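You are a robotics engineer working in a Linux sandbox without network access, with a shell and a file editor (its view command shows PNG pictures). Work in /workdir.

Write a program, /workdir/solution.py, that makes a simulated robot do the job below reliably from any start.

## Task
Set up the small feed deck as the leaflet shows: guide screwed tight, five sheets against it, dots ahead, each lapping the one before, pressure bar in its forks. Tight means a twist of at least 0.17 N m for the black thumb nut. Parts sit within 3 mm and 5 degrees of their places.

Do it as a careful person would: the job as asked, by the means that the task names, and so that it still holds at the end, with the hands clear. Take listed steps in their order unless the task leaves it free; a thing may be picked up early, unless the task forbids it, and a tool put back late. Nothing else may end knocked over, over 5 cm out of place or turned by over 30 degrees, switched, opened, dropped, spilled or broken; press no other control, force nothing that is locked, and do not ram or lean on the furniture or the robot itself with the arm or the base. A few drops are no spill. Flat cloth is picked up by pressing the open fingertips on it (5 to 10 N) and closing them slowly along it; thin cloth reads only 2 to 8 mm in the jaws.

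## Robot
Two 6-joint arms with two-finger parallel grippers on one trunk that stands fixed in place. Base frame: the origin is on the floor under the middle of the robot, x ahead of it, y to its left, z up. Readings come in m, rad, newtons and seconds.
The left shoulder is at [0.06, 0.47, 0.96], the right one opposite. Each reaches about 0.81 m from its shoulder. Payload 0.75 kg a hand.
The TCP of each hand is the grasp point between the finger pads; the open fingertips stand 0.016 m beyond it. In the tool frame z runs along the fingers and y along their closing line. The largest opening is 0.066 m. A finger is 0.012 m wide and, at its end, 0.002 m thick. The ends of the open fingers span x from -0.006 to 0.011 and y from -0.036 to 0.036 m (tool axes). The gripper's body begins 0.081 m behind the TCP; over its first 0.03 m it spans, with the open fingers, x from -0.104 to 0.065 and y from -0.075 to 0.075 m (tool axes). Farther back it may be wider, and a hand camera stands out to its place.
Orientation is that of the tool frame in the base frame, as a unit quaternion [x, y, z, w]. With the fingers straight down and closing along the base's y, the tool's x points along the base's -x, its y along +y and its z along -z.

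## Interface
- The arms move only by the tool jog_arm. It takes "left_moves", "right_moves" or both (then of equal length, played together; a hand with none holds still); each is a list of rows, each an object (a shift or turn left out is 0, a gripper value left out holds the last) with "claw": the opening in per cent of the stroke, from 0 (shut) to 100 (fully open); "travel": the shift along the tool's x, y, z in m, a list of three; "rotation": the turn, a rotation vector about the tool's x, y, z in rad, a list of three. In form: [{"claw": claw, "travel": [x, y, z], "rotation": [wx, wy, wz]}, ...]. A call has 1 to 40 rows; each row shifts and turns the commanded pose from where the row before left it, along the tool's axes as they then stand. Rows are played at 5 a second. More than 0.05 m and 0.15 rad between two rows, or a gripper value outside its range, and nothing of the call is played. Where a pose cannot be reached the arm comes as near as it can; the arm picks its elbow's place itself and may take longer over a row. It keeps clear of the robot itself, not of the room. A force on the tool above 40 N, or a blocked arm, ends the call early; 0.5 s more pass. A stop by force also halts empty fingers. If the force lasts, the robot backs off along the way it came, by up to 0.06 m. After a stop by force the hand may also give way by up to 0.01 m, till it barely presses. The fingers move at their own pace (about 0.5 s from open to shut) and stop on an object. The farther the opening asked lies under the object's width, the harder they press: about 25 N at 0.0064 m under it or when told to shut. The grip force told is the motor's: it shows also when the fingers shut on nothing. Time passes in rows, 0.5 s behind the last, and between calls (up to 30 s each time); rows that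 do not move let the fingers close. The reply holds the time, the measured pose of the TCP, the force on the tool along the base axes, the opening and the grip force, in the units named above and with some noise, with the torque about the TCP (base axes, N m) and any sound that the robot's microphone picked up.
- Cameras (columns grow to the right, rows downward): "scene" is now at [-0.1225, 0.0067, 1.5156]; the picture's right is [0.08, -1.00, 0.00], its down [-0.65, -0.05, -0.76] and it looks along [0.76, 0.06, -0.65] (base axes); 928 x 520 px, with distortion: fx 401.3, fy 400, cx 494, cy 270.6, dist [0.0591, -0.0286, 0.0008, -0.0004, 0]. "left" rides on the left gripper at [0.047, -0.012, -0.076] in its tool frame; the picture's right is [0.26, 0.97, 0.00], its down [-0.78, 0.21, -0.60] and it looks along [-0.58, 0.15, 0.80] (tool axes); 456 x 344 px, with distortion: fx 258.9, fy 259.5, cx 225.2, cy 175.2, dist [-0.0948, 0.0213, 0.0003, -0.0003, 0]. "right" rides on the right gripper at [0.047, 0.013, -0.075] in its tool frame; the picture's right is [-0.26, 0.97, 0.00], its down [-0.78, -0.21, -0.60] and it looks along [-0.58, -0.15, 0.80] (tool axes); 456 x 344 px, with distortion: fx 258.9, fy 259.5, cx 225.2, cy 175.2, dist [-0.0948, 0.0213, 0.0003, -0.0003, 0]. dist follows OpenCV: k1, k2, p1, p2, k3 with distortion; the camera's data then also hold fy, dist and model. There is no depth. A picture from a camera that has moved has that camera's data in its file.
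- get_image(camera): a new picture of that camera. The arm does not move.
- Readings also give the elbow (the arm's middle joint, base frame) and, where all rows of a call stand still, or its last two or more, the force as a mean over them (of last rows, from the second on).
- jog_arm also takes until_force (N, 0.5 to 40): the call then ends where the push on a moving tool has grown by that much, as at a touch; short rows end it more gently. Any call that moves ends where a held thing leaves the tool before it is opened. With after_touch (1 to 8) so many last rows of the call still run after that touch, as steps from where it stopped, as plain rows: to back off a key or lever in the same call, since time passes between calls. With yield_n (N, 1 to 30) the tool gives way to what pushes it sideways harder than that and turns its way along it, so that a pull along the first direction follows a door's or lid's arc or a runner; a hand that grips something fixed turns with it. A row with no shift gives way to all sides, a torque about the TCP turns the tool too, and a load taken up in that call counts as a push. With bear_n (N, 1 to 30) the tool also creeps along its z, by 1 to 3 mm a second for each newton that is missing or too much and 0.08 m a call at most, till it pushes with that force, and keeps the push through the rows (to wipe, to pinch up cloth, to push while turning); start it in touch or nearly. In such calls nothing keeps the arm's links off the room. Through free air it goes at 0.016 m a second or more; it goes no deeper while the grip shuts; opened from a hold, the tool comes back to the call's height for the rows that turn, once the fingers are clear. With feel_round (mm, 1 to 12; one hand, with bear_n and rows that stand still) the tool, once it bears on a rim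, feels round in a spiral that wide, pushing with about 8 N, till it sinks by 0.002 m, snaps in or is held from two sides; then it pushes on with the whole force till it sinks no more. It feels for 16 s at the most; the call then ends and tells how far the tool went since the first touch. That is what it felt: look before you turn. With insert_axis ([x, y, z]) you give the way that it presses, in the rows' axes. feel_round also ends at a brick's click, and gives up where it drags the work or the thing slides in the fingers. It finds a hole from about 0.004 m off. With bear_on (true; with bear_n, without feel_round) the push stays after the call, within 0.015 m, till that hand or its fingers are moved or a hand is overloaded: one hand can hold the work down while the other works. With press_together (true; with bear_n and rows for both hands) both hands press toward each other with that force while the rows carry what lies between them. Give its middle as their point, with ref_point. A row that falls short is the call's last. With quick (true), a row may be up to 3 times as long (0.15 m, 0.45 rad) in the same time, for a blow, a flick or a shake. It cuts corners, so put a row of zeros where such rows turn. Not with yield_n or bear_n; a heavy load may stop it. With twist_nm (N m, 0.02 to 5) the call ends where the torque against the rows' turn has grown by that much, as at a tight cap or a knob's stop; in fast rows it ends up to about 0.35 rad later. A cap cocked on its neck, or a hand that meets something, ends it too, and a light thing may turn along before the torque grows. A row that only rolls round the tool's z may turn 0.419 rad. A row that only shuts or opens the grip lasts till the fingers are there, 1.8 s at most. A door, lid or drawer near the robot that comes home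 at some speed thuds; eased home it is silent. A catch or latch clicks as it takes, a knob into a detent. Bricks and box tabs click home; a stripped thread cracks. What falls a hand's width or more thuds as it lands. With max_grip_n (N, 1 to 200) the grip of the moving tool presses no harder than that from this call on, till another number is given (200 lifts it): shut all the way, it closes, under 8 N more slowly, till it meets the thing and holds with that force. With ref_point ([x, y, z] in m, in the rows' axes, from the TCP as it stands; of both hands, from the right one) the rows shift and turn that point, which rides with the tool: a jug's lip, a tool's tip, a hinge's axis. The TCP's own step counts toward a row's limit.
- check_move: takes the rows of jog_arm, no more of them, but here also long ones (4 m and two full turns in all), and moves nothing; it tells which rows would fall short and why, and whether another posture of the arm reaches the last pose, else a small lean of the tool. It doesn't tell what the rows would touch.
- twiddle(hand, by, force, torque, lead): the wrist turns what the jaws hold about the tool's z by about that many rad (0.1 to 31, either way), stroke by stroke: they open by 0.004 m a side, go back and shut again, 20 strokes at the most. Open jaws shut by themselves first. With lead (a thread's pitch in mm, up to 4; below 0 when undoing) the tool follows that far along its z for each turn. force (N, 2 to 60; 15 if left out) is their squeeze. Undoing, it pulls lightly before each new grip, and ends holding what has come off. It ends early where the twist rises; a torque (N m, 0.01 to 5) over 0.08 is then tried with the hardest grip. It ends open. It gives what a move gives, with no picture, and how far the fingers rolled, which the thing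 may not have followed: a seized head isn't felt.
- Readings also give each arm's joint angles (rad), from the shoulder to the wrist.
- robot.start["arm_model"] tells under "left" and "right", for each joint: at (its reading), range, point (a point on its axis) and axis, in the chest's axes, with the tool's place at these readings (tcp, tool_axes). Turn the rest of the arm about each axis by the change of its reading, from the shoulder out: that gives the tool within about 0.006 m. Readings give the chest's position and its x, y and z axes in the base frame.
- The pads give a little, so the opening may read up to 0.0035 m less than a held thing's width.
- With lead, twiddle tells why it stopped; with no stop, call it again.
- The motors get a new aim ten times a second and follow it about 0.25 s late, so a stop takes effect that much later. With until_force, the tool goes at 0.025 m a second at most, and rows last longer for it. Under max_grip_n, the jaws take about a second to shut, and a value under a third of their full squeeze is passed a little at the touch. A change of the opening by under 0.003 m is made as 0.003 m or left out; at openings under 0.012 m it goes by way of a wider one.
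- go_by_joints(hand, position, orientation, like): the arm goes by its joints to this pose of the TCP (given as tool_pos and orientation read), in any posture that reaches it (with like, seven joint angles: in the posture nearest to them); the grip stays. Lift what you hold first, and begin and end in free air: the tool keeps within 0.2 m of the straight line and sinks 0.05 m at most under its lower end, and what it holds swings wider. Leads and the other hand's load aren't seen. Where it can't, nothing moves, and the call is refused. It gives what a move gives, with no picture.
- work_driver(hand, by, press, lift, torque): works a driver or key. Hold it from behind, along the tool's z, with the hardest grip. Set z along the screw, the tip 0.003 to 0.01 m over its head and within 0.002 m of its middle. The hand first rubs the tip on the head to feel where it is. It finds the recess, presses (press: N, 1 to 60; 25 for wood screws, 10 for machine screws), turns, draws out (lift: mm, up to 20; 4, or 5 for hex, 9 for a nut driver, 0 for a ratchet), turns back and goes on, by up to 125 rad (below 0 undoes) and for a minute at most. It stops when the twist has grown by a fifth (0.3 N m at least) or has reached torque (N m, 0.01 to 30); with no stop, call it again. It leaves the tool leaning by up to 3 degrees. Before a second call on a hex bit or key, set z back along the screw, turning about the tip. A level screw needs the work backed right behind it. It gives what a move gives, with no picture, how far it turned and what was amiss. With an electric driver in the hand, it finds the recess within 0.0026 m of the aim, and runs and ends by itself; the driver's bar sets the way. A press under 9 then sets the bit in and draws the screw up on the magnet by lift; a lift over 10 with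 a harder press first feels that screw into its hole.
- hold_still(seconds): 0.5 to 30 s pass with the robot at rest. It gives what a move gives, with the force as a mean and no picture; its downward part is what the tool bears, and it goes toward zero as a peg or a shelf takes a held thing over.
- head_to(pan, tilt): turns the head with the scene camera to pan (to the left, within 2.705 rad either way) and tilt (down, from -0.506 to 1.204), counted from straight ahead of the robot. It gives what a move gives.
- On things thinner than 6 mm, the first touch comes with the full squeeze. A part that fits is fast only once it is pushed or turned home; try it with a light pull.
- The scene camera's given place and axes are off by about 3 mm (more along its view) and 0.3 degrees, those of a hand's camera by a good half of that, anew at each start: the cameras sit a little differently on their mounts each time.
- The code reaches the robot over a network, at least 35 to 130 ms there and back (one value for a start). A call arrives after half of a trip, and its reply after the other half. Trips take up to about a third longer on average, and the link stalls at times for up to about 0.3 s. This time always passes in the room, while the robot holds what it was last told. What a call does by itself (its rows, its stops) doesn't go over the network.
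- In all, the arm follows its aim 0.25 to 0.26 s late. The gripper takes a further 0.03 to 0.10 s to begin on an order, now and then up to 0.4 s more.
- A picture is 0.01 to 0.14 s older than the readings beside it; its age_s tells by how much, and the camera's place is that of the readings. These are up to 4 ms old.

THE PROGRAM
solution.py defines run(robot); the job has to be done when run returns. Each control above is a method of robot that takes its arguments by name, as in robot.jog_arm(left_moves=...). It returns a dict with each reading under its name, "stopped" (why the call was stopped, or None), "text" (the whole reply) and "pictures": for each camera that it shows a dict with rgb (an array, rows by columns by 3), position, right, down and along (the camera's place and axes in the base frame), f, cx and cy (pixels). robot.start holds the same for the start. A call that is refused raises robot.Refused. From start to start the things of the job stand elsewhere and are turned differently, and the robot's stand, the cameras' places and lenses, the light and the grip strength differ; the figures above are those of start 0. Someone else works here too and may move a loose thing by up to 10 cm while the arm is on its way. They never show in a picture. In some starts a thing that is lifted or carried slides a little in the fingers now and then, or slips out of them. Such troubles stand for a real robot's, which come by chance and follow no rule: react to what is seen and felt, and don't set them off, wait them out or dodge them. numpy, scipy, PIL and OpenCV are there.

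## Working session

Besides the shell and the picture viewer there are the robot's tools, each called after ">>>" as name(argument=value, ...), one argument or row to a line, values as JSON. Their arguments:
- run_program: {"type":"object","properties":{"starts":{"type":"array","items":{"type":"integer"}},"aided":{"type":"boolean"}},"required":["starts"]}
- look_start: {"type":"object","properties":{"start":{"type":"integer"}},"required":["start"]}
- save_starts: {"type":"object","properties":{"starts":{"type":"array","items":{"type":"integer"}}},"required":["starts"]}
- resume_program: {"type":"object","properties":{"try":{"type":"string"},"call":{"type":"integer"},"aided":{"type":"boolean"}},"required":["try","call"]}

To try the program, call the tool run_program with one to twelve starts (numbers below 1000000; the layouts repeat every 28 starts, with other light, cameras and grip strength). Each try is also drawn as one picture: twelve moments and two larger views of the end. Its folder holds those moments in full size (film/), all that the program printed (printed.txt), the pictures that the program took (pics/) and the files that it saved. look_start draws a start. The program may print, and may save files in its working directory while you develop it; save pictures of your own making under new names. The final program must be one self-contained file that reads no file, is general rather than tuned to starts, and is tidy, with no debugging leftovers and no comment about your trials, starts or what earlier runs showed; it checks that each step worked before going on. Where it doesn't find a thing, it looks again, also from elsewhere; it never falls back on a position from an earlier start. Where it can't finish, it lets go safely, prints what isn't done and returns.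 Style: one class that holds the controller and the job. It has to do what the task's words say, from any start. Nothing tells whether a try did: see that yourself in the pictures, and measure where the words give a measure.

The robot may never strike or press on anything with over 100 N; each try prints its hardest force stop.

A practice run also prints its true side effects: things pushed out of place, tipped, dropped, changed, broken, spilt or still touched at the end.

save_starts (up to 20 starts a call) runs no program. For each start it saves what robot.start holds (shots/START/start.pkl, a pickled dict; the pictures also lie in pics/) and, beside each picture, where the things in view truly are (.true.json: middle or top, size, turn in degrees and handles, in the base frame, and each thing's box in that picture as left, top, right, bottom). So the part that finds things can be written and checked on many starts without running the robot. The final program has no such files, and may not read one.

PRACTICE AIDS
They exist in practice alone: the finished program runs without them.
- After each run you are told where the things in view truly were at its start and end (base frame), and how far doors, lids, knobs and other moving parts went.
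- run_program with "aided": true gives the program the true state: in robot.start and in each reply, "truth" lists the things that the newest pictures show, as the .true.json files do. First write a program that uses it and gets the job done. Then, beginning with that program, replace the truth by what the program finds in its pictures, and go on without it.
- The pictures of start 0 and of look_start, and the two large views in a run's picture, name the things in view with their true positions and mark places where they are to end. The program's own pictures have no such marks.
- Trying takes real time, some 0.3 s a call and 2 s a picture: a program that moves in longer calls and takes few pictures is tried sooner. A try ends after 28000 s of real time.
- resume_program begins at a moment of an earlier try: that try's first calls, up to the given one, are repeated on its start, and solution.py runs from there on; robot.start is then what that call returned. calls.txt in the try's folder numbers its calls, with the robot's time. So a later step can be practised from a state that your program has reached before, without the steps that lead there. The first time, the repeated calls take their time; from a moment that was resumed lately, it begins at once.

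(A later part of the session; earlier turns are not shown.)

```bash
cd /workdir && ls && cat core.py
```

```text
allba.pkl
arm.py
ba.py
base.py
core.py
dbg.py
deckba.pkl
hand17.pkl
models.py
pics
runs
shapes.py
shots
show.py
solution.py
start0
t1.py
t2.py
t3.py
t4.py
t5.py
t6.py
t7.py
truth.py
v
vis.py
vision.py
from types import SimpleNamespace

import cv2
import numpy as np
from scipy.spatial.transform import Rotation

MM = 0.001
UP = np.array([0.0, 0.0, 1.0])


# ---------------------------------------------------------------- poses (4 x 4 matrices)

def turn(vector):
    return Rotation.from_rotvec(vector).as_matrix()


def turn_of(matrix):
    return Rotation.from_matrix(matrix[:3, :3]).as_rotvec()


def about(axis, angle):
    c, s = np.cos(angle), np.sin(angle)
    return np.array({'x': [[1, 0, 0], [0, c, -s], [0, s, c]], 'y': [[c, 0, s], [0, 1, 0], [-s, 0, c]],
                     'z': [[c, -s, 0], [s, c, 0], [0, 0, 1]]}[axis], float)


def frame(position=(0, 0, 0), axes=np.eye(3)):
    pose = np.eye(4)
    pose[:3, :3], pose[:3, 3] = axes, position
    return pose


def inverse(pose):
    return frame(-pose[:3, :3].T @ pose[:3, 3], pose[:3, :3].T)


def carry(pose, points):
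    return np.asarray(points) @ pose[:3, :3].T + pose[:3, 3]


def nudged(pose, step, pivot):
    """The pose shifted by step[:3] and turned by step[3:] about a point, all in the outer axes."""
    axes = turn(step[3:])
    return frame(pivot + step[:3] - axes @ pivot, axes) @ pose


def moves_about(pivot, shifts, turns):
    moves = np.tile(np.eye(4), (len(shifts), 1, 1))
    moves[:, :3, :3] = turn(turns)
    moves[:, :3, 3] = pivot + shifts - moves[:, :3, :3] @ pivot
    return moves


def gap(pose, target):
    """Shift and turn, in the outer axes, that take a pose to a target."""
    return np.r_[target[:3, 3] - pose[:3, 3], turn_of(target[:3, :3] @ pose[:3, :3].T)]


def yaw_of(pose):
    return np.arctan2(pose[1, 0], pose[0, 0])


def unit(vectors):
    return vectors / np.maximum(np.linalg.norm(vectors, axis=-1, keepdims=True), 1e-12)


# ---------------------------------------------------------------- shapes and their edges

def box(x, y, z, stuff):
    low, high = np.sort(np.array([x, y, z], float)).T * MM
    return SimpleNamespace(low=low, high=high, axis=None, stuff=stuff)


def rod(axis, middle, radius, span, stuff):
    """A cylinder along one of the axes; middle holds its other two coordinates."""
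    limits = [(m - radius, m + radius) for m in middle]
    limits.insert(axis, span)
    solid = box(*limits, stuff)
    solid.axis = axis
    return solid


def edges_of(solid, eye, spacing):
    """Points along the edges and the outline of a solid, with their directions."""
    points, tangents = [], []
    size, middle = solid.high - solid.low, (solid.high + solid.low) / 2

    def line(start, axis):
        count = int(size[axis] / spacing + 0.37) + 1
        along = np.eye(3)[axis]
        points.append(start + np.outer(((np.arange(count) + 0.5) / count - 0.5) * size[axis], along))
        tangents.append(np.tile(along, (count, 1)))

    if solid.axis is None:
        for axis in range(3):
            for signs in ((1, 1), (1, -1), (-1, 1), (-1, -1)):
                line(middle + np.insert(signs, axis, 0) * size / 2, axis)
    else:
        u, v, w = np.roll(np.eye(3), -solid.axis - 1, 0)
        radius = size @ u / 2
        count = int(9 * radius / spacing + 0.37) + 8
        angles = np.arange(count)[:, None] * 2 * np.pi / count
        for side in (-0.5, 0.5):
            points.append(middle + side * size * w + radius * (np.cos(angles) * u + np.sin(angles) * v))
            tangents.append(np.cos(angles) * v - np.sin(angles) * u)
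        a, b = (eye - middle) @ u, (eye - middle) @ v
        for side in (-1, 1):
            angle = np.arctan2(b, a) + side * np.arccos(min(1.0, radius / max(np.hypot(a, b), 1e-9)))
            line(middle + radius * (np.cos(angle) * u + np.sin(angle) * v), solid.axis)
    return np.vstack(points), np.vstack(tangents)


def cast(bodies, eye, rays):
    """For each ray the nearest hit: distance, number of the solid, and how much its face looks up."""
    nearest = np.full(len(rays), np.inf)
    which, rise = np.full(len(rays), -1), np.zeros(len(rays))
    number = 0
    for solids, pose in bodies:
        origin, local = carry(inverse(pose), eye), rays @ pose[:3, :3]
        local = np.where(np.abs(local) < 1e-9, 1e-9, local)
        for solid in solids:
            first, second = (solid.low - origin) / local, (solid.high - origin) / local
            enter, leave = np.minimum(first, second), np.maximum(first, second)
            hit = np.flatnonzero((enter.max(1) < np.minimum(leave.min(1), nearest)) & (leave.min(1) > 0))
            enter, leave, ray = enter[hit], leave[hit], local[hit]
            if solid.axis is None:
                near, far = enter.max(1), leave.min(1)
                normal = -np.sign(ray) * (enter == near[:, None])
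            else:
                across = 1 - np.eye(3)[solid.axis]
                offset, flat = (origin - (solid.low + solid.high) / 2) * across, ray * across
                radius = ((solid.high - solid.low) * across).max() / 2
                a, b = (flat ** 2).sum(1), flat @ offset
                root = np.sqrt(np.maximum(b * b - a * (offset @ offset - radius ** 2), 0))
                mantle = (-b - root) / a
                near, far = np.maximum(mantle, enter[:, solid.axis]), np.minimum((root - b) / a, leave[:, solid.axis])
                normal = np.where((near == mantle)[:, None], (offset + near[:, None] * flat) / radius,
                                  -np.sign(ray) * (1 - across))
            real = (near < far) & (near < nearest[hit]) & (near > 0)
            hit = hit[real]
            nearest[hit], which[hit], rise[hit] = near[real], number, normal[real] @ pose[2, :3]
            number += 1
    return nearest, which, rise


# ---------------------------------------------------------------- pictures

# Two convex pieces that cover a finger: x, distance outward from the pad, z (tool axes, mm).
FINGER = ([(7, 0, 17), (-5, 0, 17), (7, 2, 17), (-5, 2, 17), (27, 0, -47), (25, 19, -45), (-17, 0, -66), (-17, 20, -66)],
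          [(25, 2, -43), (25, 27, -43), (30, 2, -50), (30, 27, -50), (24, 2, -62), (24, 27, -62), (-15, 2, -66),
           (-15, 27, -66)])


def make_view(picture, pose=None):
    """A picture with its lens and the camera's pose (x to the right, y down, z ahead)."""
    if pose is None:
        axes = np.array([picture['right'], picture['down'], picture['along']]).T
        pose = frame(picture['position'], Rotation.from_matrix(axes).as_matrix())
    rgb = np.asarray(picture['rgb'], np.float32)
    return SimpleNamespace(rgb=rgb, smooth=cv2.GaussianBlur(rgb, (0, 0), 0.6), pose=pose, hidden=[],
                           focal=np.array([picture['f'], picture.get('fy', picture['f'])]),
                           centre=np.array([picture['cx'], picture['cy']]),
                           dist=np.asarray(picture.get('dist', np.zeros(5)), float))


def hide_fingers(view, mount, opening):
    """Marks the part of a hand camera's picture that the fingers take up."""
    for piece in FINGER:
        for side in (-1, 1):
            corners = np.array(piece) * MM
            corners[:, 1] = side * (corners[:, 1] + opening / 2)
            local = carry(inverse(mount), corners)
            hull = cv2.convexHull(np.float32(local[:, :2] / np.maximum(local[:, 2:], 0.003)))[:, 0]
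            sides = unit(np.roll(hull, -1, 0) - hull)
            outward = np.c_[sides[:, 1], -sides[:, 0]]
            view.hidden.append((outward, (outward * hull).sum(1)))


def lens(view, flat):
    """Pixels of points on the camera's plane z = 1."""
    k1, k2, p1, p2, k3 = view.dist
    x, y = flat[..., 0], flat[..., 1]
    r2 = np.minimum(x * x + y * y, 3.0)
    gain = 1 + r2 * (k1 + r2 * (k2 + r2 * k3))
    bent = np.stack([x * gain + 2 * p1 * x * y + p2 * (r2 + 2 * x * x),
                     y * gain + p1 * (r2 + 2 * y * y) + 2 * p2 * x * y], -1)
    return bent * view.focal + view.centre


def flatten(view, points):
    local = carry(inverse(view.pose), points)
    return local[..., :2] / np.maximum(local[..., 2:], 1e-4)


def project(view, points):
    return lens(view, flatten(view, points))


def in_sight(view, points, margin=4):
    """Which points lie in the picture and beside the fingers; all in front, where hidden is None."""
    flat = flatten(view, points)
    if view.hidden is None:
        return (flat ** 2).sum(-1) < 2.6
    pixels = lens(view, flat)
    seen = (np.all((pixels > margin) & (pixels < np.array(view.rgb.shape[1::-1]) - 1 - margin), -1)
            & ((flat ** 2).sum(-1) < 2.6))
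    for outward, limits in view.hidden:
        seen &= (flat @ outward.T - limits).max(-1) > (margin + 2) / view.focal[0]
    return seen


def covered(view):
    """The pixels that the fingers take up."""
    rows, columns = view.rgb.shape[:2]
    bent = (np.stack(np.meshgrid(np.arange(0, columns, 4), np.arange(0, rows, 4)), -1) + 1.5 - view.centre) / view.focal
    flat = bent / (1 + view.dist[0] * (bent ** 2).sum(-1, keepdims=True))
    mask = np.zeros(flat.shape[:2], bool)
    for outward, limits in view.hidden:
        mask |= (flat @ outward.T - limits).max(-1) < 4 / view.focal[0]
    return cv2.resize(np.uint8(mask), (columns, rows), interpolation=cv2.INTER_NEAREST) > 0


def sample(image, pixels):
    spots = np.float32(pixels).reshape(len(pixels), -1, 2)
    values = cv2.remap(image, spots[..., 0], spots[..., 1], cv2.INTER_LINEAR, borderMode=cv2.BORDER_REPLICATE)
    return values.reshape(pixels.shape[:-1] + image.shape[2:])


def expected_edges(view, fitted, others, spacing):
    """The edges of some bodies that should show in a view, with the colours on their two sides."""
    eye, bodies = view.pose[:3, 3], fitted + others
    parts, number = [], 0
    for solids, pose in fitted:
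        local_eye = carry(inverse(pose), eye)
        for solid in solids:
            points, tangents = edges_of(solid, local_eye, spacing)
            parts.append((carry(pose, points), tangents @ pose[:3, :3].T, np.full(len(points), number),
                          np.arange(len(points))))
            number += 1
    points, tangents, owner, index = (np.concatenate(column) for column in zip(*parts))
    keep = in_sight(view, points)
    points, tangents, owner, index = points[keep], tangents[keep], owner[keep], index[keep]
    rays, distance = unit(points - eye), np.linalg.norm(points - eye, axis=1)
    across = unit(np.cross(tangents, rays))
    depth, which, rise = (a.reshape(2, -1) for a in cast(
        bodies, eye, np.vstack([rays + across * 0.9 / view.focal[0], rays - across * 0.9 / view.focal[0]])))
    palette = np.array([COLOURS[s.stuff] for solids, _ in bodies for s in solids] + [COLOURS['any']], float)
    colours = palette[which] * (0.62 + 0.38 * np.clip(rise, 0, 1))[..., None]
    slack = 8 * distance / view.focal[0]
    keep = (np.any((which == owner) & (np.abs(depth - distance) < slack), 0) & np.all(depth > distance - slack, 0)
            & (np.linalg.norm(np.log(colours[0] / colours[1]), axis=1) > 0.4)
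            & (np.linalg.norm(np.cross(tangents, rays), axis=1) > 0.25))
    points, tangents, across = points[keep], tangents[keep], across[keep]
    pixels = project(view, points)
    along = unit(project(view, points + 1e-4 * tangents) - pixels)
    normals = np.c_[-along[:, 1], along[:, 0]]
    normals *= np.sign(((project(view, points + 1e-4 * across) - pixels) * normals).sum(1))[:, None]
    return SimpleNamespace(points=points, pixels=pixels, normals=normals, outer=colours[0][keep],
                           inner=colours[1][keep], across=across, owner=owner[keep], index=index[keep])


def likeness(ratio, wanted):
    """How well a step in log colour fits the expected one, from 0 to 1."""
    size, wanted_size = np.linalg.norm(ratio, axis=-1), np.linalg.norm(wanted, axis=-1)
    cosine = (ratio * wanted).sum(-1) / np.maximum(size * wanted_size, 1e-6)
    share = size / wanted_size
    return np.clip((cosine - 0.6) / 0.3, 0, 1) * np.clip(np.minimum(2.2 * share - 0.2, 4.5 - share), 0, 1)


def find_edges(view, edges, reach):
    """How far along its normal each expected edge lies in the picture, and how sure that is."""
    steps = np.arange(-reach - 2, reach + 2.1, 0.5)
    along = np.c_[-edges.normals[:, 1], edges.normals[:, 0]]
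    lines = edges.pixels[:, None] + steps[:, None] * edges.normals[:, None]
    profile = sum(sample(view.smooth, lines + side * along[:, None]) for side in (-0.8, 0, 0.8)) / 3
    wanted = np.log((edges.outer + 8) / (edges.inner + 8))[:, None]
    fit = likeness(np.log((profile[:, 6:] + 8) / (profile[:, :-6] + 8)), wanted)[:, 1:-1]
    slope = np.einsum('nkc,nc->nk', profile[:, 4:-2] - profile[:, 2:-4], unit(edges.outer - edges.inner))
    before, here, after = slope[:, :-2], slope[:, 1:-1], slope[:, 2:]
    steps = steps[4:-4]
    score = fit * ((here >= before) & (here > after) & (here > 1.5))
    strength = here * score
    score = score * np.sqrt(np.maximum(strength, 0) / np.maximum(strength.max(1, keepdims=True), 1e-6))
    best = np.argmax(score * (1 - 0.5 * (steps / reach) ** 2), 1)
    pick = np.arange(len(best)), best
    shift = 0.25 * (before[pick] - after[pick]) / np.minimum(before[pick] - 2 * here[pick] + after[pick], -1e-6)
    return steps[best] + np.clip(shift, -0.25, 0.25), score[pick]


def edge_slopes(view, edges, pivot):
    """How each edge moves along its normal when its body is shifted, or turned about a point."""
    pull = np.stack([((project(view, edges.points + 1e-5 * axis) - edges.pixels) * edges.normals).sum(1) / 1e-5
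                     for axis in np.eye(3)], 1)
    return np.c_[pull, np.cross(edges.points - pivot, pull)]


def edge_votes(view, edges, moves, width):
    """For each of many moves (4 x 4) of the expected edges, how well the picture agrees, from 0 to 1."""
    few = np.linspace(0, len(edges.points) - 1, min(200, len(edges.points))).astype(int)
    image = np.log(cv2.GaussianBlur(view.rgb, (0, 0), 0.45 * width) + 8)
    wanted = 0.8 * np.log((edges.outer[few] + 8) / (edges.inner[few] + 8))
    span = edges.across[few] * np.linalg.norm(edges.points[few] - view.pose[:3, 3], axis=1)[:, None] * width / view.focal[0]
    points = np.float32(np.vstack([edges.points[few] + span, edges.points[few] - span]))
    rows, columns = view.rgb.shape[:2]
    free = np.float32(~covered(view))
    votes = []
    for chunk in np.array_split(np.float32(inverse(view.pose) @ moves), 1 + len(moves) // 1000):
        local = points @ chunk[:, :3, :3].transpose(0, 2, 1) + chunk[:, None, :3, 3]
        pixels = lens(view, local[..., :2] / np.maximum(local[..., 2:], 0.01))
        outer, inner = np.split(sample(image, pixels), 2, 1)
        seen = sample(free, pixels) * np.all((pixels > 0) & (pixels < (columns - 1, rows - 1)), -1)
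        seen = np.minimum(*np.split(seen, 2, 1))
        agreement = np.clip(1 - np.linalg.norm(outer - inner - wanted, axis=-1) / np.linalg.norm(wanted, axis=1), 0, 1)
        votes.append((agreement * seen).sum(1) / np.maximum(seen.sum(1), 0.7 * len(few)))
    return np.concatenate(votes)


def fit_edges(view, fitted, others, pivot, spread, reaches=(6, 4, 2.5, 2), spacing=3 * MM, step=None, along=False):
    """The shift and turn about a point that lay the edges of some bodies onto those in the picture.

    spread is the covariance of that step before the picture is taken into account. With along,
    the other bodies move too, as when it is the camera whose pose is in doubt.
    """
    step = np.zeros(6) if step is None else step.copy()
    stiffness = np.linalg.inv(spread)
    result = SimpleNamespace(step=step, spread=spread, share=0.0, count=0, rms=9.0)
    for reach in reaches:
        moved, rest = ([(solids, nudged(pose, step, pivot)) for solids, pose in group] for group in (fitted, others))
        edges = expected_edges(view, moved, rest if along else others, spacing)
        if len(edges.points) < 8:
            return result
        offsets, sureness = find_edges(view, edges, reach)
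        slopes = edge_slopes(view, edges, pivot + step[:3])
        change = np.zeros(6)
        for scale in reach * np.array([1.2, 0.9, 0.7, 0.6, 0.5]):
            misses = offsets - slopes @ change
            weights = sureness / (1 + (misses / (0.6 * scale)) ** 2) ** 2
            weights = weights / (0.5 ** 2 * max(1.0, weights.sum() / 40))
            firmness = slopes.T @ (slopes * weights[:, None]) + stiffness
            change = np.linalg.solve(firmness, slopes.T @ (weights * offsets) - stiffness @ step)
        step = np.r_[step[:3] + change[:3], turn_of(turn(change[3:]) @ turn(step[3:]))]
    misses = offsets - slopes @ change
    good = (sureness > 0.25) & (np.abs(misses) < 1.2)
    return SimpleNamespace(step=step, spread=np.linalg.inv(firmness), share=good.mean(), count=int(good.sum()),
                           rms=np.sqrt(np.mean(misses[good] ** 2)) if good.any() else 9.0,
                           edges=edges, misses=misses, good=good, offsets=offsets)


def search_aim(view, fitted, others, angle):
    """The turn about the camera, up to this angle, that lays some bodies roughly onto the picture."""
    edges = expected_edges(view, fitted, others, 6 * MM)
    if len(edges.points) < 8:
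        return np.zeros(3)
    sweeps = [np.arange(-int(angle / pace), int(angle / pace) + 1) * pace for pace in (0.012, 0.012, 0.03)]
    turns = np.stack(np.meshgrid(*sweeps), -1).reshape(-1, 3) @ view.pose[:3, :3].T
    turns = turns[np.linalg.norm(turns, axis=1) < 1.15 * angle]
    votes = edge_votes(view, edges, moves_about(view.pose[:3, 3], np.zeros_like(turns), turns), 3.0)
    return turns[np.argmax(votes * (1 - 0.1 * (turns ** 2).sum(1) / angle ** 2))]


def search_level(view, solids, pose, ground, span, yaws, width, count=1):
    """The likeliest poses of a thing that may have been shifted level by up to span, and turned."""
    origin = pose[:3, 3]
    pace = 1.1 * width * np.linalg.norm(origin - view.pose[:3, 3]) / view.focal[0]
    sweeps = [np.arange(-int(extent / pace), int(extent / pace) + 1) * pace for extent in span]
    shifts = np.stack(np.meshgrid(*sweeps, [0.0]), -1).reshape(-1, 3)
    bare = SimpleNamespace(**{**vars(view), 'hidden': None})
    found = []
    for yaw in yaws:
        turned = nudged(pose, np.r_[0, 0, 0, 0, 0, yaw], origin)
        edges = expected_edges(bare, [(solids, turned)], ground, 4 * MM)
        if len(edges.points) >= 8:
            votes = edge_votes(view, edges, moves_about(origin, shifts, np.zeros_like(shifts)), width)
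            found += [(votes[i], frame(shifts[i]) @ turned) for i in np.argsort(-votes)[:40 * count]]
    picked = []
    for vote, place in sorted(found, key=lambda pair: -pair[0]):
        if len(picked) < count and all(np.linalg.norm(place[:3, 3] - other[:3, 3]) > 0.022 for other in picked):
            picked.append(place)
    return picked
```

```bash
cd /workdir && cat shapes.py arm.py base.py dbg.py show.py truth.py
```

```text
# ---------------------------------------------------------------- the parts (mm, in their own frames)

# Colours under neutral light; only their ratios count. 'any' makes no edges.
COLOURS = dict(bed=(215, 205, 200), belt=(58, 80, 50), blue=(22, 80, 160), stop=(66, 58, 56), mat=(108, 120, 102),
               steel=(70, 68, 66), red=(195, 60, 55), alu=(160, 155, 150), nut=(42, 40, 40), paper=(236, 225, 205),
               dot=(145, 35, 32), rubber=(75, 42, 32), brass=(170, 128, 50), black=(12, 12, 12), any=(np.nan,) * 3)

# Deck: origin on the board under its middle, x along the feed, y to the left.
BED, BELT, STUD_TOP, FORK_TOP = 37.0, 41.1, 55.0, 75.0
STUDS = ((47.4, 90), (-77.6, 90))
TAILS = tuple(73.1 - 45 * i for i in range(5))
FORK_X = 107.3
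DECK = ([box((-115, 141.5), (-117.5, 117.5), (22, BED), 'bed'),
         box((128.4, 138.4), (-115.6, 45.6), (BED, 48.7), 'stop'),
         box((-144.3, -138.7), (-130, 130), (3, 22.8), 'blue'),
         rod(1, (-124, BED - 11), 11, (-117.5, 117.5), 'any')]
        + [box((-122, 128.4), (y - 9.95, y + 9.95), (BED, BELT), 'belt') for y in (32, 0, -60, -92)]
        + [box((-138.7, 145.2), (side * 117.5, side * 130.2), (3, BED), 'blue') for side in (1, -1)]
        + [box((95.9, 118.6), (side * 112.5, side * 129.5), (BED, FORK_TOP), 'blue') for side in (1, -1)]
        + [rod(2, stud, 2.95, (BED, STUD_TOP), 'steel') for stud in STUDS]
        + [box((x - 0.8, x + 0.8), (-117.5, -110.5), (BED, BED + 0.05), 'red') for x in TAILS])
BOARD = [box((-175, 385), (-400, 400), (-6, 0), 'mat')]

# Guide: origin under its middle, the wall on its right.
WALL_Y, WALL_TOP, PLATE = -26.0, 21.0, 3.0
HOLES = ((45, 11.5), (-80, 11.5))
GUIDE = ([box((-109.8, 109.8), (-24.5, 27.4), (0, PLATE), 'alu'), box((-109.8, 109.8), (-27.4, -24.5), (0, WALL_TOP), 'alu')]
         + [rod(2, hole, 3.5, (PLATE, PLATE + 0.05), 'belt') for hole in HOLES])

# Nut: origin in the middle of its underside.
NUT_HEIGHT = 14.0
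NUT = [rod(2, (0, 0), 12.1, (0, NUT_HEIGHT), 'nut'), rod(2, (0, 0), 3.1, (NUT_HEIGHT, NUT_HEIGHT + 0.05), 'black')]

# Sheet: origin in the middle of its underside, x along it, the dots on its left.
SHEET_THICKNESS = 2.6
SHEET = ([box((-80.2, 80.2), (-27.2, 27.2), (0, SHEET_THICKNESS), 'paper')]
         + [rod(2, (x, 17), 4.1, (SHEET_THICKNESS, SHEET_THICKNESS + 0.05), 'dot') for x in (-57, -19, 19, 57)])

# Bar: origin in the middle of its shaft, x along it toward the short end.
BAR = ([rod(0, (0, 0), 4, (-122, 122), 'steel')]
       + [rod(0, (0, 0), 21.5, (x - 5, x + 5), 'rubber') for x in (0, 60)]
       + [rod(0, (0, 0), 8, (x - 9, x + 9), 'brass') for x in (0, 60)])


# ---------------------------------------------------------------- the arms

DOWN = np.diag([-1.0, 1.0, -1.0])
FULL_OPENING = 0.066
WRIST_REACH = 0.594
JOINT_LOW = np.array([-3.0, -1.75, 0.3, -2.0, 0.25, -2.95])
JOINT_HIGH = np.array([3.0, 1.19, 2.95, 2.0, 2.12, 2.95])
JOINT_PLAY = np.array([0.0035, 0.009, 0.0055, 0.0022, 0.003, 0.009])
JOINT_LEVER = np.array([0.5, 0.55, 0.35, 0.2, 0.2, 0.06])

# Lines on the outline of an open finger (tool axes, mm): for the one farther from the camera, and the nearer one.
OUTLINE = (((-2.86, 33, 12), (-14.17, 33, -42)), ((0, 33, 16.42), (7, 33, 16.41)), ((9.3, 33.24, 13), (17.2, 48.86, -25))), \
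          (((-1.62, 33, 12), (-6.46, 33, -42)), ((0, 33, 15.39), (7, 33, 15.05)), ((9.3, 34.63, 13), (17.2, 50.14, -25)))


def shoulder_of(side):
    return np.array([0.06, -0.47 * side, 0.96])


def forward(side, joints):
    """The tool's pose at these joint angles, and how it shifts and turns with each of them."""
    shoulder = shoulder_of(side)
    upper = about('z', side * joints[0]) @ about('y', joints[1])
    fore = upper @ about('y', joints[2])
    rolled = fore @ about('z', side * joints[3])
    hand = rolled @ about('y', joints[4]) @ about('z', side * joints[5])
    elbow = shoulder + upper @ [0.06, 0, 0.3]
    wrist = elbow + 0.3 * fore[:, 2]
    tool = wrist + 0.2 * hand[:, 2]
    axes = np.array([side * UP, upper[:, 1], upper[:, 1], side * fore[:, 2], rolled[:, 1], side * hand[:, 2]])
    levers = tool - np.array([shoulder, shoulder, elbow, wrist, wrist, wrist])
    return frame(tool, hand), np.c_[np.cross(axes, levers), axes].T


def wrist_of(side, pose):
    return pose[:3, 3] - 0.2 * pose[:3, 2] - shoulder_of(side)


def joints_for(side, pose):
    wrist, upper, crank = wrist_of(side, pose), np.hypot(0.3, 0.06), np.arctan2(0.06, 0.3)
    heading = np.arctan2(wrist[1], wrist[0])
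    bend = np.arccos(np.clip((wrist @ wrist - upper ** 2 - 0.09) / (0.6 * upper), -1, 1))
    lean = np.arctan2(np.hypot(*wrist[:2]), wrist[2]) - np.arctan2(0.3 * np.sin(bend), upper + 0.3 * np.cos(bend))
    hand = (about('z', heading) @ about('y', lean + bend)).T @ pose[:3, :3]
    return np.array([side * heading, lean - crank, bend + crank, side * np.arctan2(hand[1, 2], hand[0, 2]),
                     np.arccos(np.clip(hand[2, 2], -1, 1)), side * np.arctan2(hand[2, 1], -hand[2, 0])])


def reachable(side, pose, limit=WRIST_REACH):
    if np.linalg.norm(wrist_of(side, pose)) > limit:
        return False
    joints = joints_for(side, pose)
    return bool(np.all((joints > JOINT_LOW) & (joints < JOINT_HIGH)))


def drawn_in(side, pose, limit=WRIST_REACH):
    """The pose, moved level toward the shoulder as far as needed to reach it."""
    wrist = wrist_of(side, pose)
    excess = np.hypot(*wrist[:2]) - np.sqrt(limit ** 2 - wrist[2] ** 2)
    return shifted(pose, -max(excess, 0) * unit(wrist * [1, 1, 0]))


def shifted(pose, shift):
    return frame(shift) @ pose


def tool_axes(heading, pitch=0.0, roll=0.0):
    """Fingers down, then pitched ahead and rolled to the left, for a hand that faces this heading."""
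    return about('z', heading) @ about('x', roll) @ about('y', -pitch) @ DOWN


def between(start, end, pace, turn_pace=0.12):
    """Poses at even steps on the straight way to the end."""
    step = gap(start, end)
    count = int(max(np.linalg.norm(step[:3]) / pace, np.linalg.norm(step[3:]) / turn_pace)) + 1
    return [nudged(start, step * (i + 1) / count, start[:3, 3]) for i in range(count)]


def outline_edges(view, tool, near_side):
    """The open fingers' outline as expected edges."""
    points, pixels, normals = [], [], []
    for side in (-1, 1):
        middle = project(view, carry(tool, np.array([5, 36 * side, -5]) * MM))
        for ends, count in zip(OUTLINE[int(side == near_side)], (16, 5, 12)):
            line = carry(tool, np.linspace(*np.array(ends) * [1, side, 1] * MM, count))
            spots = project(view, line)
            normal = unit(np.gradient(spots, axis=0))[:, ::-1] * [-1, 1]
            points.append(line), pixels.append(spots)
            normals.append(normal * np.sign(((spots - middle) * normal).sum()))
    shade = np.ones((sum(map(len, points)), 3))
    return SimpleNamespace(points=np.vstack(points), pixels=np.vstack(pixels), normals=np.vstack(normals),
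                           outer=110 * shade, inner=30 * shade)


def mount_from_fingers(views, mount):
    """Where the camera truly sits on the tool, from pictures that show the open fingers."""
    mount = mount.copy()
    for reach in (14, 10, 6, 4, 3, 2):
        firmness, pull = np.eye(3) / (3 * MM) ** 2, np.zeros(3)
        for view in views:
            view = SimpleNamespace(**{**vars(view), 'pose': mount})
            edges = outline_edges(view, np.eye(4), np.sign(mount[1, 3]))
            offsets, sureness = find_edges(view, edges, reach)
            slopes = edge_slopes(view, edges, np.zeros(3))[:, :3]
            weights = sureness / (1 + (offsets / (0.5 * reach)) ** 2) ** 2 * (edges.pixels[:, 1] < len(view.rgb) - 5)
            firmness += slopes.T @ (slopes * weights[:, None])
            pull += slopes.T @ (weights * offsets)
        mount[:3, 3] -= np.linalg.solve(firmness, pull)
    return mount
import numpy as np, time, pickle
from scipy.spatial.transform import Rotation as R
import cv2
np.set_printoptions(suppress=True,precision=4,linewidth=200)
def pose(r,h): return np.array(r[h+'_tool_pos']), R.from_quat(r[h+'_orientation']).as_matrix()
DOWN=np.diag([-1.,1,-1])
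SH={'left':np.array([0.06,0.47,0.96]),'right':np.array([0.06,-0.47,0.96])}
SG={'left':-1,'right':1}
def rot(ax,deg): return R.from_euler(ax,deg,degrees=True).as_matrix()
def Rz(a): c,s=np.cos(a),np.sin(a); return np.array([[c,-s,0],[s,c,0],[0,0,1]])
def Ry(a): c,s=np.cos(a),np.sin(a); return np.array([[c,0,s],[0,1,0],[-s,0,c]])
def fk(h,q):
    s=SG[h]; A=Rz(s*q[0])@Ry(q[1]); B=A@Ry(q[2]); M=B@Rz(s*q[3])@Ry(q[4])@Rz(s*q[5])
    return SH[h]+A@[0.06,0,0.3]+0.3*B[:,2]+0.2*M[:,2],M
def ik(h,p,M):
    s=SG[h]; w=np.array(p)-0.2*M[:,2]-SH[h]; az=np.arctan2(w[1],w[0]); d=np.linalg.norm(w); a=np.hypot(0.3,0.06); o=np.arctan2(0.06,0.3)
    e=np.arccos(np.clip((d*d-a*a-0.09)/(2*a*0.3),-1,1))
    q2=np.arctan2(np.hypot(w[0],w[1]),w[2])-np.arctan2(0.3*np.sin(e),a+0.3*np.cos(e))-o; q3=e+o
    W=(Rz(az)@Ry(q2+q3)).T@M
    return np.array([s*az,q2,q3,s*np.arctan2(W[1,2],W[0,2]),np.arccos(np.clip(W[2,2],-1,1)),s*np.arctan2(W[2,1],-W[2,0])])
def joints(r,h): return np.delete(r[h+'_joint angles'],2)
def reach(h,p,Rm): return np.linalg.norm(np.array(p)-0.2*Rm[:,2]-SH[h])
class C:
    def __init__(s,robot):
        s.robot=robot; s.r=robot.start; s.log=[]; s.moves=[]
        s.cmd={h:pose(s.r,h) for h in SH}
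    def rows(s,h,p,Rm,step=0.04,n=None):
        p0,R0=s.cmd[h]
        w=R.from_matrix(R0.T@Rm).as_rotvec()
        n=n or int(max(1,np.ceil(np.linalg.norm(p-p0)/step),np.ceil(np.linalg.norm(w)/0.13)))
        out=[];Rc=R0
        for i in range(n):
            out.append({'travel':(Rc.T@(p-p0)/n).tolist(),'rotation':(w/n).tolist()})
            Rc=Rc@R.from_rotvec(w/n).as_matrix()
        s.cmd[h]=(p,Rm)
        return out
    def go(s,h,p,Rm,step=0.04,say=False,still=0,**kw):
        p=np.array(p,float)
        rows=s.rows(h,p,Rm,step)+[{'travel':[0,0,0]}]*still
        s.r=s.robot.jog_arm(**{h+'_moves':rows},**kw)
        q,Q=pose(s.r,h)
        s.moves.append((h,p,Rm,{k:v for k,v in s.r.items() if k not in('pictures','truth')}))
        if say or s.r['stopped']: print(h,'t',s.r['time_s'],'cmd',np.round(p,4),'reach %.3f'%reach(h,p,Rm),'err',np.round((q-p)*1000,1),'rot',np.round(np.degrees(R.from_matrix(Q@Rm.T).as_rotvec()),2),s.r[h+'_wrist_force'],s.r['stopped'])
    def claw(s,h,w,**kw):
        s.r=s.robot.jog_arm(**{h+'_moves':[{'claw':float(np.clip(w/0.066*100,0,100))}]},**kw)
        print('claw',w,s.r[h+'_gripper_width'],s.r[h+'_gripper_force'])
    def pic(s,h,tag=''):
        r=s.robot.get_image(camera=h); s.log.append((tag,h,r['pictures'][h],{k:v for k,v in s.r.items() if k not in('pictures','text')},r.get('truth')))
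        return r['pictures'][h]
    def save(s): pickle.dump(s.log,open('log.pkl','wb')); pickle.dump(s.moves,open('moves.pkl','wb'))
    def cam_pose(s,h,target,dist,pitch,yaw=0,roll=0):
        sg=-SG[h]
        cp=np.array([0.047,-0.012*sg,-0.076]); al=np.array([-0.58,0.15*sg,0.80]); al/=np.linalg.norm(al)
        Rm=rot('z',yaw)@rot('x',roll)@rot('y',pitch-54)@DOWN
        c=np.array(target)-dist*(Rm@al)
        return c-Rm@cp,Rm
    def cam_at(s,h,target,dist,pitch,yaw=0,tag=''):
        p,Rm=s.cam_pose(h,target,dist,pitch,yaw)
        if reach(h,p,Rm)>0.6: print('out of reach',tag,reach(h,p,Rm)); return
        s.go(h,p,Rm,still=2); s.pic(h,tag)
from vision import *
import pickle
from show import mosaic
np.set_printoptions(suppress=True,precision=2,linewidth=200)
def toolpose(r,h): return frame(r[h+'_tool_pos'],Rotation.from_quat(r[h+'_orientation']).as_matrix())
def logview(l):
    v=make_view(l[2]); h=l[1]
    if h!='scene':
        v.tool=toolpose(l[3],h); v.mount=inverse(v.tool)@v.pose
        hide_fingers(v,v.mount,l[3][h+'_gripper_width'])
    return v
def draw(v,res,sc=2,flip=True,mask=False,txt=''):
    im=cv2.resize(np.uint8(v.rgb[:,:,::-1]),None,fx=sc,fy=sc,interpolation=cv2.INTER_CUBIC)
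    if mask:
        g=np.stack(np.meshgrid(np.arange(-1,1,0.02),np.arange(-0.8,0.8,0.02)),-1).reshape(-1,2)
        X=carry(v.pose,np.c_[g,np.ones(len(g))])
        for u in project(v,X[~in_sight(v,X)]): cv2.circle(im,tuple(int(a) for a in (u+0.5)*sc),1,(0,255,255),-1)
    for r in (res if isinstance(res,list) else [res]):
        if r is None or not hasattr(r,'edges'): continue
        e=r.edges
        for u,n,g,o,m in zip(e.pixels,e.normals,r.good,r.offsets,r.misses):
            u=u+n*(o-m)
            cv2.circle(im,tuple(int(a*16) for a in (u+0.5)*sc-0.5),12,(0,255,0) if g else (0,0,255),-1,cv2.LINE_AA,4)
    if flip: im=np.ascontiguousarray(im[::-1,::-1])
    cv2.putText(im,txt,(5,18),0,0.6,(0,255,255),2)
    return im
import pickle,sys,cv2,numpy as np
def mosaic(ims,cols,out='v/a.png'):
    H=max(i.shape[0] for i in ims);W=max(i.shape[1] for i in ims)
    ims=[cv2.copyMakeBorder(i,0,H-i.shape[0],0,W-i.shape[1],cv2.BORDER_CONSTANT) for i in ims]
    while len(ims)%cols: ims.append(np.zeros_like(ims[0]))
    cv2.imwrite(out,np.vstack([np.hstack(ims[i:i+cols]) for i in range(0,len(ims),cols)]))
if __name__=='__main__':
    log=pickle.load(open(sys.argv[1]+'/log.pkl','rb'))
    if len(sys.argv)==2: print([(i,l[0],l[1]) for i,l in enumerate(log)]); sys.exit()
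    idx=eval(sys.argv[2]); sc=float(sys.argv[3]); cols=int(sys.argv[4])
    ims=[]
    for i in idx:
        im=log[i][2]['rgb'][:,:,::-1]
        if log[i][1]!='scene': im=im[::-1,::-1]
        im=cv2.resize(np.ascontiguousarray(im),None,fx=sc,fy=sc,interpolation=cv2.INTER_CUBIC)
        cv2.putText(im,f'{i} {log[i][0]}',(5,18),0,0.6,(0,255,255),2); ims.append(im)
    mosaic(ims,cols,sys.argv[5] if len(sys.argv)>5 else 'v/a.png')
import json,numpy as np
def things(i):
    seen={};
    for c in ['scene','left','right']:
        for t in json.load(open(f'shots/{i}/pics/000_{c}.true.json'))['things']:
            seen[(t['name'],tuple(t['centre']))]=t
    return list(seen.values())
if __name__=='__main__':
  for i in range(28):
    T=things(i); d=[t for t in T if t['name']=='small feed deck'][0]
    a=np.radians(d['yaw']+90); Rm=np.array([[np.cos(a),np.sin(a)],[-np.sin(a),np.cos(a)]])
    f=lambda n:[np.round(Rm@(np.array(t['centre'][:2])-d['centre'][:2])*1000).astype(int).tolist() for t in T if t['name']==n]
    st=np.array(d['centre'][:2])+Rm.T@[0.04,0.095]
    print(i,d['centre'],d['yaw'],'g',f('aluminium guide'),'b',f('pressure bar'),'n',f('black thumb nut'),'s',f('small tag sheet')[:1],len(f('small tag sheet')),'reach L %.3f R %.3f'%(np.hypot(*(st-[0.06,0.47])),np.hypot(*(st-[0.06,-0.47]))), set(t['name'] for t in T)-{'small feed deck','aluminium guide','pressure bar','black thumb nut','small tag sheet','feed deck board','feed deck leaflet','folded red t-shirt'} or '')
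```

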